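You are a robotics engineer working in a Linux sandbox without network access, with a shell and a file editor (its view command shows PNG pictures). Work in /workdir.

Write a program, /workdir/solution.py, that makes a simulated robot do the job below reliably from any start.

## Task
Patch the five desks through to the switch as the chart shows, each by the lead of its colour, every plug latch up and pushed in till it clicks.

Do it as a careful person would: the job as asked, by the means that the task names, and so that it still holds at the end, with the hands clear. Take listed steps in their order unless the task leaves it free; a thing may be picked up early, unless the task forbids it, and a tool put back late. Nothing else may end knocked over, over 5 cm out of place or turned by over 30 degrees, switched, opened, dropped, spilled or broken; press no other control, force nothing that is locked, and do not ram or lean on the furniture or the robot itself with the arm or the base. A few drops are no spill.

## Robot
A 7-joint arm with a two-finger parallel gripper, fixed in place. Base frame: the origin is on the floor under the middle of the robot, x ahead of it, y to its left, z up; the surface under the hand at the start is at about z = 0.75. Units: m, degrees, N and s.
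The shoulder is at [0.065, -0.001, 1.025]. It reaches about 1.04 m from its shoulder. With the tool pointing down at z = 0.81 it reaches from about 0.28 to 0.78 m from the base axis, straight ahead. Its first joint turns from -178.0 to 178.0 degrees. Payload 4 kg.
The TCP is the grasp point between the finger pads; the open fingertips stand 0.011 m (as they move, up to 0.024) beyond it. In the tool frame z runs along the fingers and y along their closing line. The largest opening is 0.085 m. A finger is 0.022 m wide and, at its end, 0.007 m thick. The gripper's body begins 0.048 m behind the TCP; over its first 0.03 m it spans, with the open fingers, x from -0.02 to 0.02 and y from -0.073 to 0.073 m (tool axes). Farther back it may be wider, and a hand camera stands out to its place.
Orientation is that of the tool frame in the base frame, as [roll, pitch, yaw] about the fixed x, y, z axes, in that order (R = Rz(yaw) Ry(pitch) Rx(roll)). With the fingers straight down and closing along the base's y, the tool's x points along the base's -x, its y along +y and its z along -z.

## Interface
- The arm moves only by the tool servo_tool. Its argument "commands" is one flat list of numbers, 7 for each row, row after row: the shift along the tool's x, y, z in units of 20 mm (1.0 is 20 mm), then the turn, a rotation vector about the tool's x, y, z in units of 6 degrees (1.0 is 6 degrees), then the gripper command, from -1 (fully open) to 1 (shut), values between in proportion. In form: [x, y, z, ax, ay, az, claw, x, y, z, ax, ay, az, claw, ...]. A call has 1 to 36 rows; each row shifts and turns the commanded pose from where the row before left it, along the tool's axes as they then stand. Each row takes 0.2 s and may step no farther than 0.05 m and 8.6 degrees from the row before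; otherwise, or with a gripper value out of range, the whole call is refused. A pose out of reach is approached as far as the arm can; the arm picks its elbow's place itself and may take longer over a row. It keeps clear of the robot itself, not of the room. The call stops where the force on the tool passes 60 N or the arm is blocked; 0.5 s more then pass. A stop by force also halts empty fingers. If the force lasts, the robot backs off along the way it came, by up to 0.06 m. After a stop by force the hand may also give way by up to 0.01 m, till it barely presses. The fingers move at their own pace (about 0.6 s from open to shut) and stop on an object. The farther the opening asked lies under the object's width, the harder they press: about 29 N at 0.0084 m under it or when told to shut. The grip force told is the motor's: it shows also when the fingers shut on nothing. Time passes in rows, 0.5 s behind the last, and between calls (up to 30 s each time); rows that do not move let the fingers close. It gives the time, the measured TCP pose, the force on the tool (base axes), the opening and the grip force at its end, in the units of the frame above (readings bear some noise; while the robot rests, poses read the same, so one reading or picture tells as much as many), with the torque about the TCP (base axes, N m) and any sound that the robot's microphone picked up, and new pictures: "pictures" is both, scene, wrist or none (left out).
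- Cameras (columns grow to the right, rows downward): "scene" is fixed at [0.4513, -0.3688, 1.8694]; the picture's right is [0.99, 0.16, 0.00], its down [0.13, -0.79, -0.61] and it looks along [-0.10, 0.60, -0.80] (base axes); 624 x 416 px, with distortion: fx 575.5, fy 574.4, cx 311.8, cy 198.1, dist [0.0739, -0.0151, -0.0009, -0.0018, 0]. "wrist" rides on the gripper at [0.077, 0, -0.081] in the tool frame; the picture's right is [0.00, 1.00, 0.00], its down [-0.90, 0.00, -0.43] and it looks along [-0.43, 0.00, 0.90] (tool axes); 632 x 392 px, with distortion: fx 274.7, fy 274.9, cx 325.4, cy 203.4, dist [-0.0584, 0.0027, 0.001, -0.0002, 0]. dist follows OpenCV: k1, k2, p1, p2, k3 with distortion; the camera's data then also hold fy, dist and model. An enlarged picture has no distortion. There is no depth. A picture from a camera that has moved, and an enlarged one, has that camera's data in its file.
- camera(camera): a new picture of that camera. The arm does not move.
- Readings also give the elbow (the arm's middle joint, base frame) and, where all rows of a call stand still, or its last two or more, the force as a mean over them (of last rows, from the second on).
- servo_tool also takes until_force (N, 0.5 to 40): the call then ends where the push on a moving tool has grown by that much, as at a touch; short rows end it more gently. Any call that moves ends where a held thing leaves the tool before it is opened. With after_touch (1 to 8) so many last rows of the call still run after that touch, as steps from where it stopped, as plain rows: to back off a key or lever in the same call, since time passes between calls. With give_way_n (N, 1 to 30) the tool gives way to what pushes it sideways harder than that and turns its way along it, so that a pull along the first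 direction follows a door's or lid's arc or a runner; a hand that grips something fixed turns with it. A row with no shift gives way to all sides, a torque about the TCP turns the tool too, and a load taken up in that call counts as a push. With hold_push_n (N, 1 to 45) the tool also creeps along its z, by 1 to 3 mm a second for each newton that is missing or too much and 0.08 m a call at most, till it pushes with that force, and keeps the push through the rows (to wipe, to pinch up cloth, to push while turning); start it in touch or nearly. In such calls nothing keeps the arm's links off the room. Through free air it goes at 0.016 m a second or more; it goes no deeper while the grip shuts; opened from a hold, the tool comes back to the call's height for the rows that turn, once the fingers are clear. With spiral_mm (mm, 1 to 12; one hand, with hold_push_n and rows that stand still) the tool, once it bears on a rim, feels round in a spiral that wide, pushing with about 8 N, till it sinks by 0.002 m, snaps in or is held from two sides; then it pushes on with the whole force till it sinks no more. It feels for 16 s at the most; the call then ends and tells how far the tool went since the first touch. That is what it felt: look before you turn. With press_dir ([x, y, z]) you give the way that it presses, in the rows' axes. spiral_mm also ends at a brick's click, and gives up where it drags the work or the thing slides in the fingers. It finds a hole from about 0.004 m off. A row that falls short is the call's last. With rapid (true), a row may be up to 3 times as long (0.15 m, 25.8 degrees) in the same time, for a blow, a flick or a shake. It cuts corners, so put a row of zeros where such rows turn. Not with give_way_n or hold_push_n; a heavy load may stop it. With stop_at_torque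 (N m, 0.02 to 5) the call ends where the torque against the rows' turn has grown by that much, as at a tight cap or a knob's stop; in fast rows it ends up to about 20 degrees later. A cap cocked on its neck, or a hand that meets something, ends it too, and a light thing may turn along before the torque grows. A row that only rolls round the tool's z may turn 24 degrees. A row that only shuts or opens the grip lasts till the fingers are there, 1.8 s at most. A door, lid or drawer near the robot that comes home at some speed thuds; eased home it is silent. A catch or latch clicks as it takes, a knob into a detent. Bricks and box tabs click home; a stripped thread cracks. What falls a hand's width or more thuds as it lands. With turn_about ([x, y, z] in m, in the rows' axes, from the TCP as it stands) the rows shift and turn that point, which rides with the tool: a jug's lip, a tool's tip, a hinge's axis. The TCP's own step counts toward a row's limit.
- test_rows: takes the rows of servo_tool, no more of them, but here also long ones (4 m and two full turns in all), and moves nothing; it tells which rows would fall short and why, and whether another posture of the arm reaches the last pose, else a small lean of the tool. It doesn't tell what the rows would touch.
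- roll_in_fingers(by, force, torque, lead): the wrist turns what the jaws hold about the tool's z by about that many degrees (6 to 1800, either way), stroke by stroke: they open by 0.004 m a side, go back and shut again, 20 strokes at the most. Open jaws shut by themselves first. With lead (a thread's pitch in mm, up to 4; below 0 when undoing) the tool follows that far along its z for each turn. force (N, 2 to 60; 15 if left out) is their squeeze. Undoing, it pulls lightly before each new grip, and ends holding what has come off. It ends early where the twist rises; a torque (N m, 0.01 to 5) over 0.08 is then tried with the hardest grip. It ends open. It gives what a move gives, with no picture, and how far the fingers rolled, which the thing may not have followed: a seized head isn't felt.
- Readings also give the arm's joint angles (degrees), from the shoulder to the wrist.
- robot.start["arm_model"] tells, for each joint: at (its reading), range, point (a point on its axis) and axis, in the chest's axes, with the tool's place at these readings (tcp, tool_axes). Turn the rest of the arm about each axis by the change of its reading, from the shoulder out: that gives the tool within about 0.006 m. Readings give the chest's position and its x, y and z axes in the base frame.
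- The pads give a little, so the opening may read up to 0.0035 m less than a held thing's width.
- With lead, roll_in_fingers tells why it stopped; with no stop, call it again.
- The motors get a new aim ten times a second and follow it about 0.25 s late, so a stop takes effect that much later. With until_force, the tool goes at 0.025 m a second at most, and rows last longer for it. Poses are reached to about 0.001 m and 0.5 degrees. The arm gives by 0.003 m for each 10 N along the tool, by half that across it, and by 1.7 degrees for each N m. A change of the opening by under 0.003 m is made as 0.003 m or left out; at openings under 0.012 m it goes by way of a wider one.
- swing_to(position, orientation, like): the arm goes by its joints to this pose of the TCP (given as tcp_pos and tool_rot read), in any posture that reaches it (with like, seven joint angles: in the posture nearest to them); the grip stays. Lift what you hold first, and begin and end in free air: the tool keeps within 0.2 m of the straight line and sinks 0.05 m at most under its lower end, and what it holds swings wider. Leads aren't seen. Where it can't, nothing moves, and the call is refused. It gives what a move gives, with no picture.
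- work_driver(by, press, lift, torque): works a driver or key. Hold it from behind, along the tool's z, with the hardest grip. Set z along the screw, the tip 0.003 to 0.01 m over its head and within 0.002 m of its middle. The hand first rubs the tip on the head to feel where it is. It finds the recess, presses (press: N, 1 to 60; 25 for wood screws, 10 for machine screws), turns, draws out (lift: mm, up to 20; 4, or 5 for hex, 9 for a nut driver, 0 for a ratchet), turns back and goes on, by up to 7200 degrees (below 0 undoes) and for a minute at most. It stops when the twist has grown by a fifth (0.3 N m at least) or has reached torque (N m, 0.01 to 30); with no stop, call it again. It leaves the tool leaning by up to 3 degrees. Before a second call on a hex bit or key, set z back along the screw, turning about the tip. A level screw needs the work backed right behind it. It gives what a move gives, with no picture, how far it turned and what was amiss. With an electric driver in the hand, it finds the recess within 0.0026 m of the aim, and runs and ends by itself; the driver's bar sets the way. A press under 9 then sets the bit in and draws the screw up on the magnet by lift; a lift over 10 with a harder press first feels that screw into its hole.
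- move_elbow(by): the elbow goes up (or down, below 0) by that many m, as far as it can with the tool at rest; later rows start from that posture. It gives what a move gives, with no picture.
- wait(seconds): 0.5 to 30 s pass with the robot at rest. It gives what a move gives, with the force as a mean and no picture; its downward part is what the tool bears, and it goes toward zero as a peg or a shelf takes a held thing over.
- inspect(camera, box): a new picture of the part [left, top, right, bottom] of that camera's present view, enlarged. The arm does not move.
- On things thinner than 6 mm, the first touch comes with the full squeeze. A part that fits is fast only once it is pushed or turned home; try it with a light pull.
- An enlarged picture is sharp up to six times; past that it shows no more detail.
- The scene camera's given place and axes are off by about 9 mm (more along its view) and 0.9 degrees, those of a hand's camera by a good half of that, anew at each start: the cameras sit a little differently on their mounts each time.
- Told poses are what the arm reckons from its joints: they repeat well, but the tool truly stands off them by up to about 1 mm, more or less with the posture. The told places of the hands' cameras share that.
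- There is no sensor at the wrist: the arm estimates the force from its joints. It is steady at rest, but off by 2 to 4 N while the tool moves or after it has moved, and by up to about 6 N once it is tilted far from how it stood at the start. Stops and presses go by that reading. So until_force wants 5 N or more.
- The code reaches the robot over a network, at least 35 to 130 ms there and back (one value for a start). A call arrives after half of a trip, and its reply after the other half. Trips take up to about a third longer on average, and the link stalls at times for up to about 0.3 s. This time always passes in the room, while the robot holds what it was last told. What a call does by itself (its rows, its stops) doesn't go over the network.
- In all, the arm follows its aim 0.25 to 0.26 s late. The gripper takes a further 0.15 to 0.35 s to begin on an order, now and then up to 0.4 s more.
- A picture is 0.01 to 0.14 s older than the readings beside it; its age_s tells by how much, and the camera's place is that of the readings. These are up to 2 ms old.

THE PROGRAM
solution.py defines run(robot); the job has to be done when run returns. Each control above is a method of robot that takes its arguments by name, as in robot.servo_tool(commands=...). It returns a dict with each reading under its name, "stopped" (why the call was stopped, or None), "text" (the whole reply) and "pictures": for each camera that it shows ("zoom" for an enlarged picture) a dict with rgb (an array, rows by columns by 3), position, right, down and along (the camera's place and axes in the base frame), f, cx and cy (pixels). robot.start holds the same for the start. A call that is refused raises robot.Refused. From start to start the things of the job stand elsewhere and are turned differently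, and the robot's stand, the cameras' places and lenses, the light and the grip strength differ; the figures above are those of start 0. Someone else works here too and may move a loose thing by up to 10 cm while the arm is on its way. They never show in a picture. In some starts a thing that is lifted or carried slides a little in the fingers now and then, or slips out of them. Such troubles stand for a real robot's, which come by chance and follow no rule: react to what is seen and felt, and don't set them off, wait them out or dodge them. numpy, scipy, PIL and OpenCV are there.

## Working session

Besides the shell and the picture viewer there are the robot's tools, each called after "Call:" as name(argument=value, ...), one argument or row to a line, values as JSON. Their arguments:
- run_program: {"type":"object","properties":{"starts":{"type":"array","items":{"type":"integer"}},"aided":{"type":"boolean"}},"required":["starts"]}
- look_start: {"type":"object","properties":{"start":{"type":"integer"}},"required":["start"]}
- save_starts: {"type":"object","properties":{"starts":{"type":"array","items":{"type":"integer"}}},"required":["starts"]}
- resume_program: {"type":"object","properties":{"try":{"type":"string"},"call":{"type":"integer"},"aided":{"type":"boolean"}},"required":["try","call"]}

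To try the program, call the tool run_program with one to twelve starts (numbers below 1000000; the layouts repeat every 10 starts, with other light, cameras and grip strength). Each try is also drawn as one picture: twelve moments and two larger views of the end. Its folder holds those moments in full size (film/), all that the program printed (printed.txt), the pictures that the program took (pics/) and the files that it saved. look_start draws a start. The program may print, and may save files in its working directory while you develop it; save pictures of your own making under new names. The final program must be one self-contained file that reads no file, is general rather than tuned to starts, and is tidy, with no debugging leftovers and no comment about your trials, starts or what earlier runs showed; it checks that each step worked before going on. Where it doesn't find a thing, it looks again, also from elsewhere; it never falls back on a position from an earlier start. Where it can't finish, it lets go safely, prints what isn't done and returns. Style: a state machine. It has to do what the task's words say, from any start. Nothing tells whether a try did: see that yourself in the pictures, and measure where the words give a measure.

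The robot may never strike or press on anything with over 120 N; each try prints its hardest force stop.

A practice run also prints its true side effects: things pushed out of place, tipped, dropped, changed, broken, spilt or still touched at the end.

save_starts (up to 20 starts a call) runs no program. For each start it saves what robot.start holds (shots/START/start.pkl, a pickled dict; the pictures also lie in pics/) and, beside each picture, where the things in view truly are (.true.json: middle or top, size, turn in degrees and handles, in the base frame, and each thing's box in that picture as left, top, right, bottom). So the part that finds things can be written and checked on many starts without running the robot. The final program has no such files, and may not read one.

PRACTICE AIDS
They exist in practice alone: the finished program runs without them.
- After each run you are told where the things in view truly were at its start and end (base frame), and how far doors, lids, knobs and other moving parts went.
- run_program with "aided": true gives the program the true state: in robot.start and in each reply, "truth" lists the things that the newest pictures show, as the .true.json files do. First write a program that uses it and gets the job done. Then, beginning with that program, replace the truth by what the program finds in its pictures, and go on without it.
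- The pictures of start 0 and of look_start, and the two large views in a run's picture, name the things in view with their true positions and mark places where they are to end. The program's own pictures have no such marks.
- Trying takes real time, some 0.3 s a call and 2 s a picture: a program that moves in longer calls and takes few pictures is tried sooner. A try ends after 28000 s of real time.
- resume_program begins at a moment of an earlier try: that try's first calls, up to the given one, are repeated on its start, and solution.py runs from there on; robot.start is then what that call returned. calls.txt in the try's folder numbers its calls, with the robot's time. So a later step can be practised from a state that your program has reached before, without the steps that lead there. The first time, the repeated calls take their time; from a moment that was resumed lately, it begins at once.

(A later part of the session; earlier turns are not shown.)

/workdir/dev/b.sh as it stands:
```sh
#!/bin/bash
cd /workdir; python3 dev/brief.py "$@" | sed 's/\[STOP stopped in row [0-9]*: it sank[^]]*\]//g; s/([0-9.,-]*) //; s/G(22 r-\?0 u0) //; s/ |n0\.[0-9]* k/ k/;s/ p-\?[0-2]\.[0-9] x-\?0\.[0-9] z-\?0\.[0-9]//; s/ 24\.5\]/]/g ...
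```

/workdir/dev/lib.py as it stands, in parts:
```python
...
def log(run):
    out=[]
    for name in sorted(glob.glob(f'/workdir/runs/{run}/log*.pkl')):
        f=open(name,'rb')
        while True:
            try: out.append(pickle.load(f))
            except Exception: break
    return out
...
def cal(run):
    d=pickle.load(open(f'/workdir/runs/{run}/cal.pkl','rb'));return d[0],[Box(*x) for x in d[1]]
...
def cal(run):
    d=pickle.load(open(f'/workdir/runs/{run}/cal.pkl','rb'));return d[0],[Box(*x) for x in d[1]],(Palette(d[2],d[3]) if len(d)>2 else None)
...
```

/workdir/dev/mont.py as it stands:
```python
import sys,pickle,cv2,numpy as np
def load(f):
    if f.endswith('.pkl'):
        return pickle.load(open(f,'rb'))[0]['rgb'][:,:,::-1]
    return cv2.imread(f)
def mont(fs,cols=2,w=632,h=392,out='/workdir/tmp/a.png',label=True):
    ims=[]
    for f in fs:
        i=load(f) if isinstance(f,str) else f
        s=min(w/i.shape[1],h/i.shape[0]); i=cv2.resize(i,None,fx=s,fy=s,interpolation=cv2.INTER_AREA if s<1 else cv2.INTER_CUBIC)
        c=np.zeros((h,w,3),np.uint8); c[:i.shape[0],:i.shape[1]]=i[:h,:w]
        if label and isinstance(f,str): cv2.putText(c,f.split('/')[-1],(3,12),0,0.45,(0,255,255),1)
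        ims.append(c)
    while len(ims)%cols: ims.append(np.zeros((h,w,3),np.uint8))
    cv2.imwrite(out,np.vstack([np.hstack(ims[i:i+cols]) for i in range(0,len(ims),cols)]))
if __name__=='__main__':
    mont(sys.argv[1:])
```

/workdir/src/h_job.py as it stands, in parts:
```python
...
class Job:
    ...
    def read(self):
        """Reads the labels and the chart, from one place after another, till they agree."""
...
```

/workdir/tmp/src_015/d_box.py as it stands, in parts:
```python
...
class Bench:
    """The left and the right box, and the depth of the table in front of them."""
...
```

View /workdir/tmp/a.png

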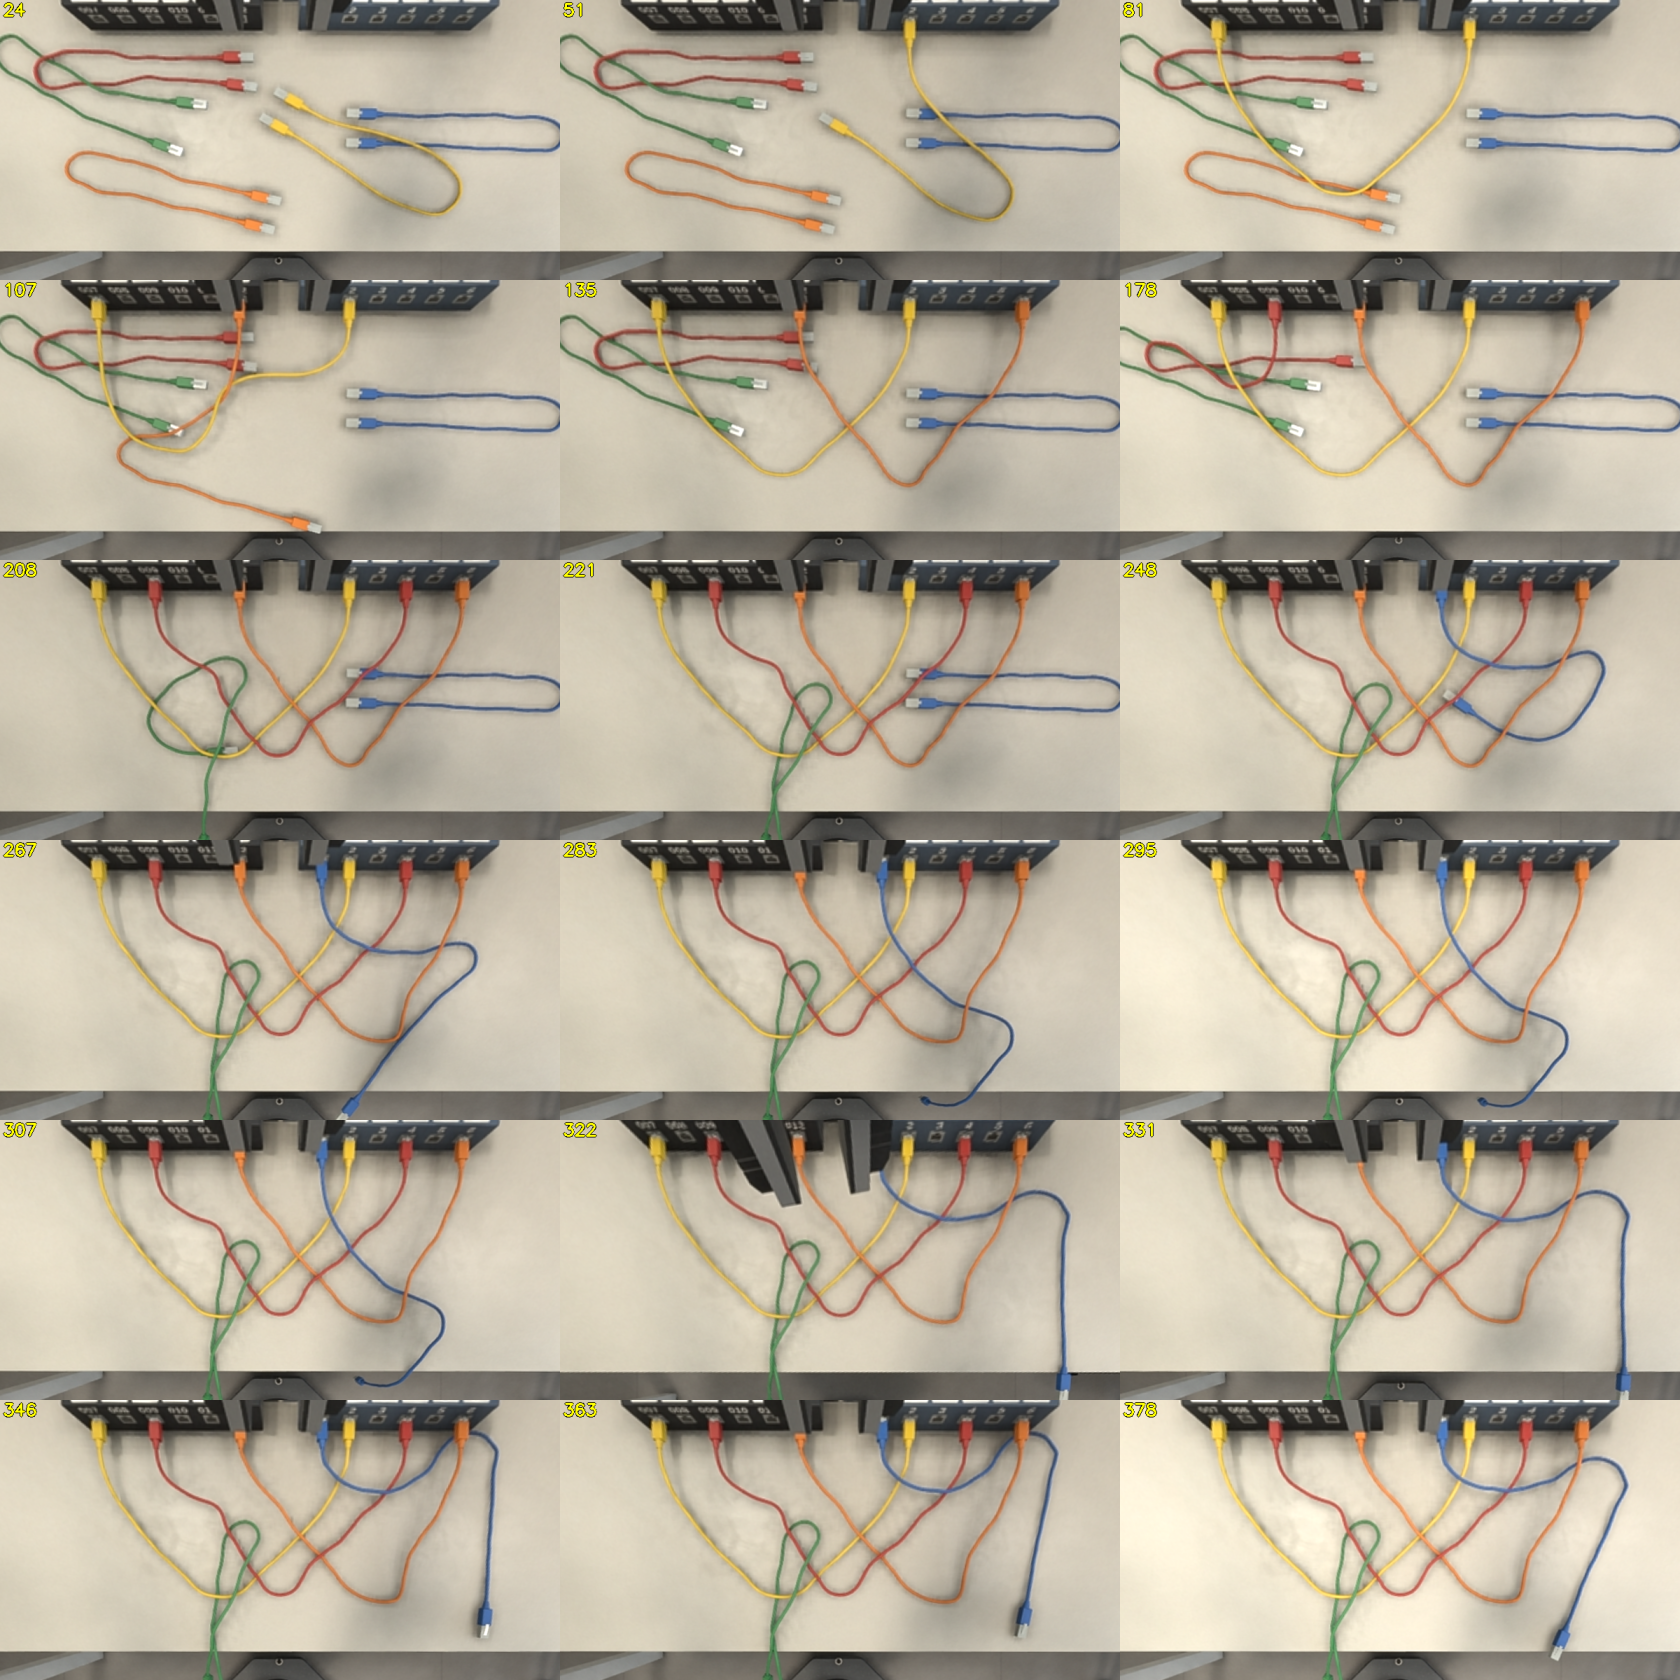

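View /workdir/tmp/b.png

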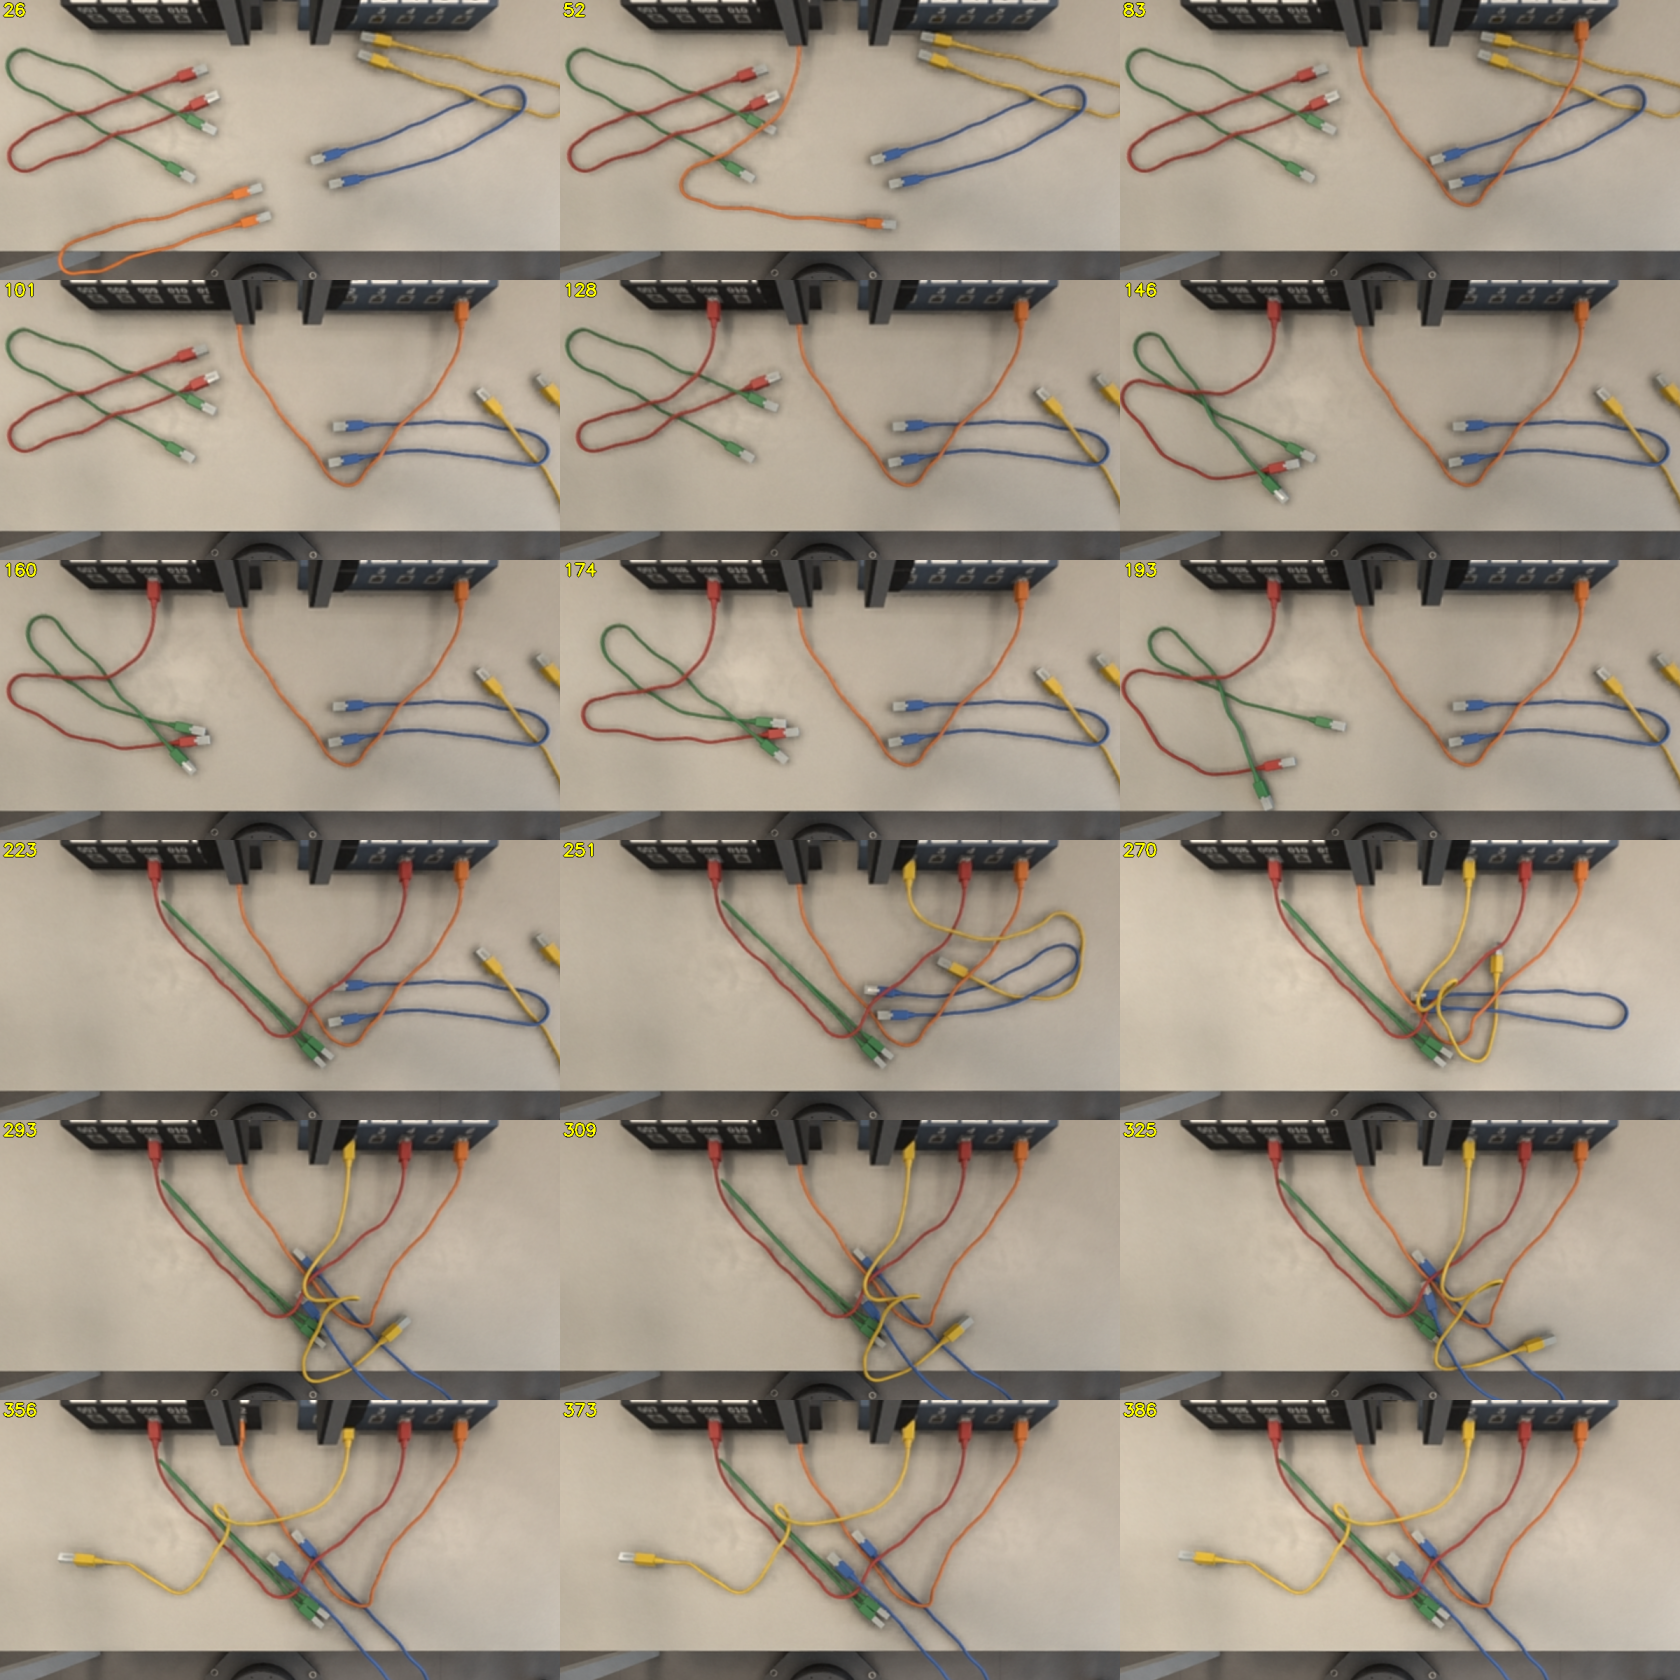

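```bash
cd /workdir; rm -rf tmp/src_016; cp -r src tmp/src_016; for f in src/*.py; do cmp -s $f tmp/src_015/$(basename $f) || echo differs $f; done; diff tmp/src_015/a_head.py src/a_head.py; cp tmp/src_015/{a_head,g_grasp,h_job}.py src/; grep -n "def next_lead" -A52 src/h_job.py; grep -n "def hindrance" -A14 src/g_grasp.py; cat dev/t4.py dev/mk.py
```

```text
differs src/a_head.py
differs src/g_grasp.py
differs src/h_job.py
39c39
< TIP, HOVER = 24.5 * MM, 100 * MM
---
> TIP, HOVER, HANG = 24.5 * MM, 100 * MM, 0.66
189:    def next_lead(self, loose):
190-        """The first of the order in which the leads get least in each other's way."""
191-        def cost(first, later):
192-            begun = any(socket.filled for socket in self.sockets if socket.lead == later)
193-            stuck = min(map(self.failures, loose[first])) // 4
194-            seats = [socket.seat() for socket in self.sockets if socket.lead == first]
195-            return hindrance(self.plan, loose[first], seats, loose[later]) + 5 * begun + 6 * stuck
196-
197-        costs = {pair: cost(*pair) for pair in permutations(loose, 2)}
198-        nearest_first = sorted(loose, key=lambda lead: min(self.bench.room(plug.pos) for plug in loose[lead]))
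199-        order = min(permutations(nearest_first), key=lambda leads: sum(costs[pair] for pair in combinations(leads, 2)))
200-        self.say("order", order, {k: v for k, v in costs.items() if v >= 10})
201-        return order[0]
202-
203-    def choose(self):
204-        self.rounds += 1
205-        empty = [socket for socket in self.sockets if not socket.filled]
206-        if not empty or self.rounds > MAX_ROUNDS:
207-            return State.CHECK
208-        self.plan = self.overview()
209-        loose = {lead: self.plan.loose_plugs(lead) for lead in {socket.lead for socket in empty}}
210-        self.searches = 0 if all(loose.values()) else self.searches + 1
211-        loose = {lead: plugs for lead, plugs in loose.items() if plugs}
212-        if not loose:
213-            return State.CHOOSE
214-        lead = self.next_lead(loose)
215-        plugs, sockets = loose[lead], sorted((s for s in empty if s.lead == lead), key=lambda s: -bearing(s.box.foot))
216-        # The left plug of a pair goes to the left box, so that the lead isn't crossed; the jack
217-        # that is nearer to the cable comes first, as that leaves the other plug where it lies.
218-        across = sum(plug.axes[:, 1] for plug in plugs)
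219-        pairs = zip(sorted(plugs, key=lambda p: -p.pos @ across), sockets) if len(plugs) == 2 else product(plugs, sockets)
220-        self.plug, self.socket = min(pairs, key=lambda pair: (
221-            self.failures(pair[0]) // 2, np.linalg.norm(pair[0].cable.mean(0) - pair[1].seat().pos)))
222-        self.others = [plug for plugs in loose.values() for plug in plugs if plug is not self.plug]
223-        in_reach = can_reach(self.plug.pos, self.plug.heading) and self.bench.to_edge(self.plug.pos) > 0
224-        return State.INSPECT if in_reach and self.failures(self.plug) % 2 == 0 else State.TOW
225-
226-    def look_down(self, point, heading):
227-        """Stands the camera above the point and a little behind it."""
228-        lean = lean_for(self.bench.above(point + level_axes(heading)[:, 0] * 45 * MM, HOVER + 15 * MM), heading)
229-        self.eye.face(point, heading, lean, (self.bench.table + 0.196 - point[2]) / math.cos(math.radians(10 + lean)), 10)
230-
231-    def inspect(self):
232-        """A close look, and the choice of a grasp."""
233-        plug = self.plug
234-        self.look_down(plug.pos, plug.heading)
235-        view = self.eye.shoot(rectangle(plug.at(-15 * MM), plug.axes[:, 0] * 50 * MM, plug.axes[:, 1] * 50 * MM))
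236-        near = Plan([view], self.palette, self.bench, self.seated(), plug.pos, plug.axes, (80 * MM, 60 * MM), 0.5 * MM)
237-        doubt, likeness = (10 * MM, 0.9) if plug.score else (25 * MM, 0.7)
238-        found = [p for p in near.search(plug.lead)
239-                 if np.linalg.norm(p.pos - plug.pos) < doubt and p.axes[:, 0] @ plug.axes[:, 0] > likeness]
240-        if not found:
241-            return self.snag(State.CHOOSE if plug.score else State.TOW)
162:def hindrance(plan, plugs, seats, later):
163-    """How much it gets in the way of the plugs `later` to finish the lead of `plugs` before theirs.
164-    Worst is to lift a lead that lies under them, as that hauls them along."""
165-    course = finished_course(plan.bench, seats)
166-    overhangs = any(plan.bench.to_edge(plug.cable).min(initial=1) < 0 for plug in later)
167-    cost = 10 * (max(plan.lies_under(plug, later[0].lead) for plug in plugs) > 2)
168-    for plug in later:
169-        cost += 2 * any(np.linalg.norm((plug.pos - seat.at(TAIL))[:2]) < 60 * MM for seat in seats)
170-        cost += (3 if overhangs else 1) * (np.linalg.norm(course - plug.pos, axis=1).min() < 28 * MM)
171-    return cost
exec(open('/workdir/dev/lib.py').read())
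import os
ims=[]
for r,l0 in [('015_start41',0.44),('015_start41',-0.02),('015_start42',0.44),('015_start42',-0.1),('015_start44',0.44),('015_start46',0.46),('015_start48',0.46),('015_start1008',0.46),('015_start45',0.44)]:
    name=sorted(os.path.basename(f)[:-4] for f in glob.glob(f'/workdir/tmp/ov/{r}_*.pkl'))[0]
    pl,socks,T,vs=load_ov(name);b=pl.bench
    g=grid(b.spot(0,0,0.005),-b.axes[:,1],np.arange(-l0,-l0+0.38,0.0007),-b.axes[:,0],np.arange(0.0,0.28,0.0007));im=np.zeros(g.shape,np.float32)
    for v in vs[::-1]:
        ok=v.shows(g);im[ok]=v.sample(g)[ok]
    ims.append(tagged(bgr(im*200/np.median(im)),name[9:]))
mont(ims,3,543,400)
# caches the overviews of runs (views, seated, truth) in tmp/ov/
exec(open('/workdir/dev/lib.py').read())
import os
os.makedirs('/workdir/tmp/ov',exist_ok=True)
for run in sys.argv[1:]:
    P=pics(run);m,B,pal=cal(run);S=states(run)
    for i,p in enumerate(P):
        if p['tag']=='CHOOSE' and p['pic']['f']<300:
            st=[s for s in S if s[0]<p['n']][-1]
            j=i
            while P[j-1]['tag']=='CHOOSE' and P[j-1]['pic']['f']>=300 and P[j-1]['n']>st[0]: j-=1
            pickle.dump(dict(pics=[q['pic'] for q in P[j:i+1]],m=m,B=[(b.foot,b.heading) for b in B],pal=(pal.white,pal.hues),socks=st[3],truth=p['truth']),open(f'/workdir/tmp/ov/{run}_{p["n"]:03d}.pkl','wb'))
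```

```bash
cd /workdir; cat > dev/t10.py <<'E'
exec(open('/workdir/dev/lib.py').read())
import os
for d in sorted(glob.glob('/workdir/runs/'+sys.argv[1])):
    r=os.path.basename(d)
    try: m,B,pal=cal(r)
    except Exception: continue
    b=Bench(B);L=log(r);last=None;k0=None
    for n,name,k,tag,rep in L:
        if tag in('CARRY','HOIST') and rep.get('stopped'):
            print(r[4:],n,'from',((np.array(last['tcp_pos'])-b.middle)@b.axes*1e3).round(),'at',((np.array(rep['tcp_pos'])-b.middle)@b.axes*1e3).round(),'F',(np.array(rep['contact_force'])@b.axes).round(),rep['finger_gap'],rep['stopped'][15:50])
        if 'tcp_pos' in rep:last=rep
E
python3 dev/t10.py '01[356]_*' | cut -c1-170; W=60 dev/b.sh 015_start4{0,3,4,5,6,7,8,9} | grep -c TOW;  W=150 dev/b.sh 015_start4{0,3,4,5,6,7,8,9} | grep -E 'TOW|>|===' | grep -E 'TOW|>[A-Z]|==='
```

```text
start41 258 from [-195. -128.  100.] at [-189. -129.  193.] F [ 6. -1. -8.] 0.0139 6: the force on the tool changed by
start42 284 from [-184. -137.  100.] at [-177. -137.  211.] F [ 6.  0. -7.] 0.0141 7: the force on the tool changed by
start45 190 from [-139.   43.  100.] at [-136.   44.  225.] F [ 6. -1. -9.] 0.014 8: the force on the tool changed by
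start47 397 from [-233.  -94.   99.] at [-229.  -95.  185.] F [ 0.  2. -3.] 0.0143 5: the force on the tool changed by
start51 226 from [-156. -156.  100.] at [-151. -181.  223.] F [  9.  -3. -10.] 0.014 10: the force on the tool changed b
start52 272 from [-263.  114.  100.] at [-501.  167.  536.] F [-1.  2. -9.] 0.0141 33: the force on the tool changed b
start53 148 from [-214.   72.  100.] at [-206.   69.  151.] F [ 8. -1. -5.] 0.0139 4: the force on the tool changed by
start53 323 from [-183. -111.  100.] at [-175. -125.  203.] F [ 5.  1. -8.] 0.0139 8: the force on the tool changed by
start54 302 from [-111.   14.  100.] at [-117.   42.  212.] F [  3.  -4. -10.] 0.014 9: the force on the tool changed by
start54 322 from [-156.   20.   99.] at [-145.   38.  188.] F [ 2. -3. -4.] 0.014 7: the force on the tool changed by
start57 164 from [-142.   63.  100.] at [-141.   87.  211.] F [ 6.  1. -6.] 0.014 9: the force on the tool changed by
start57 343 from [-215.  195.  100.] at [-237.  282.  560.] F [-3.  1. -1.] 0.014 34: the force on the tool changed b
start59 118 from [-122.   62.  100.] at [-128.   93.  218.] F [ 4. -1. -9.] 0.0141 9: the force on the tool changed by
start59 313 from [-171.   75.  100.] at [-162.   96.  196.] F [ 6. -1. -9.] 0.0141 7: the force on the tool changed by
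29
===== 015_start40
145 INS gre>010 -20 s0.94 k2.1 G(22 r0 u36) h-0 |a0.73 p0.7 x0.8 z1.5 k0.8 m-2 >ENTER m6 P17 P24! S-0.4k2.1
209 INS yel>2 150 s0.96 k2.2 None >TOW tow [ -34.8 -308.3] 30 [-171.5 -575.3] -17 h-0 g4.1
227 INS yel>2 130 s0.95 k1.9 h12 >CHOOSE
238 TOW yel>2 130 s0.92 tow [ -58.9 -348.3] 6 [ -68.6 -407.5] -4 h-0 g3.2
281 INS yel>007 130 s0.90 k2.2 cov G(19 r0 u36) h-0 g8.4 >CHOOSE
295 INS yel>007 140 s0.80 k-3.2 cov G(22 r0 u30) h-0 |a0.55 p2.7 x1.2 z4.6 k1.1 ERR[3.7, 0.8, -4.0] y0.1 t90 m-5 >ENTER m7 P17 P24! S-0.7k1.7
===== 015_start43
142 INS red>009 -80 s0.95 k2.0 None >TOW tow [ -3.2 304.3] 30 [-228.9 502.] 51 h-1 g4.1
===== 015_start44
109 INS blu>008 135 s0.91 k2.1 G(22 r-0 u48) h-0 |a0.70 p-2.1 x0.6 z1.3 k1.3 m-2 >ENTER m7 P17 P24! S-0.2k2.0
===== 015_start45
28 INS red>009 -100 s0.93 k1.9 None >TOW tow [-10.9 292.9] 24 [-247. 336.] 56 h-0 g4.0
73 INS red>4 -40 s0.90 k2.0 None >TOW tow [-72.6 180.9] 8 [-122.4 243.6] -9 h-0 g4.0
91 INS red>4 -40 s0.92 k1.7 None >TOW tow [-83.5 190.5] 6 [-123.7 234.9] -8 h-0 g4.0
108 INS red>4 -50 s0.92 k2.0 None >TOW tow [-170. 237.6] 6 [-228.3 223.4] 15 h-0 g4.0
181 INS gre>3 -50 s0.96 k2.0 h-1 >SET_DO >CHOOSE
230 INS ora>012 -90 s0.84 k1.8 cov G(22 r0 u48) h-0 g3.6 >CHOOSE
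===== 015_start46
28 INS yel>2 130 s0.89 k1.9 None >TOW tow [ -58.1 -342.1] 28 [-167. -600.] -9 h-0 g4.1
46 INS gre>010 -45 s0.89 k2.0 h12 >CHOOSE
57 TOW gre>010 -50 s0.91 tow [-149.8 214.3] 24 [-292.9 406.9] 39 h-0 g3.7 [SHORT ["row 3 (row 3: the arm would meet the robot's body; short by 0.007 m
216 TOW gre>3 -95 s0.94 tow [-161.4 243.5] 14 [-254.4 348.2] 34 h-0 g3.0
290 INS ora>6 -5 s0.95 k2.3 cov None >TOW tow [-205.5 66.3] 18 [-298.5 220.4] -6 h-0 g3.7
308 INS ora>6 -25 s0.95 k2.7 ERR[-1.8, -1.1, 13.4] y0.4 t94 h11 >CHOOSE
319 TOW ora>6 -25 s0.95 tow [-152.3 60.] 10 [-212.7 139.7] 13 h-0 g3.3
368 INS red>009 -15 s0.89 k2.0 cov None >TOW tow [-66.9 96.8] 20 [-236.7 202.5] 31 h-0 g4.1
386 INS red>009 -5 s0.87 k1.8 None >TOW tow [-134. 190.5] 16 [-281.9 251.5] 31 h-0 g4.1 [SHORT ['row 1']]
404 INS red>009 20 s0.88 k1.9 None >TOW tow [-299.7 305.8] 8 [-301.2 385.7] -15 h-0 g4.1 [SHORT ['row 1']]
452 INS red>4 5 s0.94 k2.1 cov G(22 r0 u12) h-0 |a0.52 p2.4 x1.2 z5.3 k1.1 ERR[4.7, -1.0, -5.1] y0.3 t90 m-6 >ENTER m7 P17! CHECKS [time 980.4 calls 5
===== 015_start47
28 INS yel>2 150 s0.94 k2.1 None >TOW tow [ -2.1 -305.4] 28 [-271.7 -380.8] -55 h0 g4.3
46 INS red>009 -65 s0.92 k2.0 None >TOW tow None
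82 INS red>009 15 s0.98 k1.7 None >TOW tow [-36.4 23.6] 12 [-122.9 106.8] -15 h0 g3.5
185 TOW ora>6 -80 s0.93 tow [-295.1 86.6] 10 [-222.4 17.9] -70 h0 g4.1
201 INS ora>6 -30 s0.95 k2.6 ERR[-0.6, 0.9, 17.8] y3.6 t96 h5 |a0.55 p-35.4 x1.2 z15.3 k0.8 NOJACK ERR[-0.2, -0.4, 2.1] y0.3 t96 >SET_DO >CHOOSE
287 INS gre>010 -50 s0.81 k2.2 cov None >TOW tow [-142.3 81.8] 18 [-300.6 167.4] 59 h0 g4.1 [STOP stopped in row 7: the arm was blocked; the commanded
324 INS gre>010 -40 s0.82 k0.1 cov None >TOW tow [-197.3 188.3] 16 [-298.2 312.4] 18 h0 g4.1
341 INS blu>1 125 s0.87 k1.8 None >TOW tow [-217.6 -153.1] 12 [-196.6 -271.2] 15 h0 g4.1
388 INS blu>008 125 s0.85 k1.9 h5 >SET_DO >CHOOSE [heard thud [-0.2, 0.3, -3.4]]
462 INS gre>3 -35 s0.92 k2.2 h0 |a0.65 p-4.8 x0.0 z-1.4 k1.2 m6 P17! CHECKS >REGRIP >PUSH P17 P24 S-0.5k1.7 S-0.3k2.1 S-0.2k2.0 S-0.0k2.0 S-0.8k1.9 S-
===== 015_start48
142 INS yel>2 155 s0.94 k2.1 None >TOW tow [ -13.3 -302.5] 28 [-280. -387.7] -61 h-0 g4.2
160 INS red>009 -30 s0.75 k0.5 None ERR[5.8, 0.6, -0.3] y-0.2 t90 >TOW tow [-52. 165.5] 26 [-289. 272.4] 48 h-0 g4.2
177 INS yel>2 95 s0.92 k2.8 G(22 r0 u42) h-0 g0.0 >CHOOSE
191 TOW yel>2 100 s0.90 tow [-171.3 -304.] 8 [-171. -384.] 30 h-0 g3.4
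265 INS red>009 -10 s0.94 k2.0 None >TOW tow [-185.5 340.5] 24 [-302.7 550.] 1 h-0 g3.4 [SHORT ["row 23 (row 23: the arm would meet the robot's body; 
283 INS gre>010 -30 s0.85 k2.2 None >TOW tow [-197.2 247.6] 10 [-168.4 343.4] -16 h-0 g3.4
357 INS red>009 -35 s0.69 ERR[102.3, -43.0, -0.1] y1.0 t90 >CHOOSE
364 INS red>009 -45 s0.93 k2.0 G(22 r0 u42) h-0 |a0.62 p1.1 x0.7 z2.1 k1.1 ERR[2.5, 0.7, -2.2] y-0.2 t90 m-3 >ENTER m6 P17 P24! S-0.3k1.9
===== 015_start49
28 INS red>009 -105 s0.90 k2.1 None >TOW tow [ -4.4 294.1] 24 [-240.3 338.5] 52 h0 g4.0
46 INS red>009 -50 s0.90 k2.0 None >TOW tow [-216.4 316.5] 12 [-226.5 436.1] -22 h0 g4.0
288 INS blu>1 60 s0.77 k3.9 cov None >TOW tow [-256.8 -130.5] 14 [-279.1 -268.7] 17 h-0 g4.0 [SHORT ['row 1']]
```

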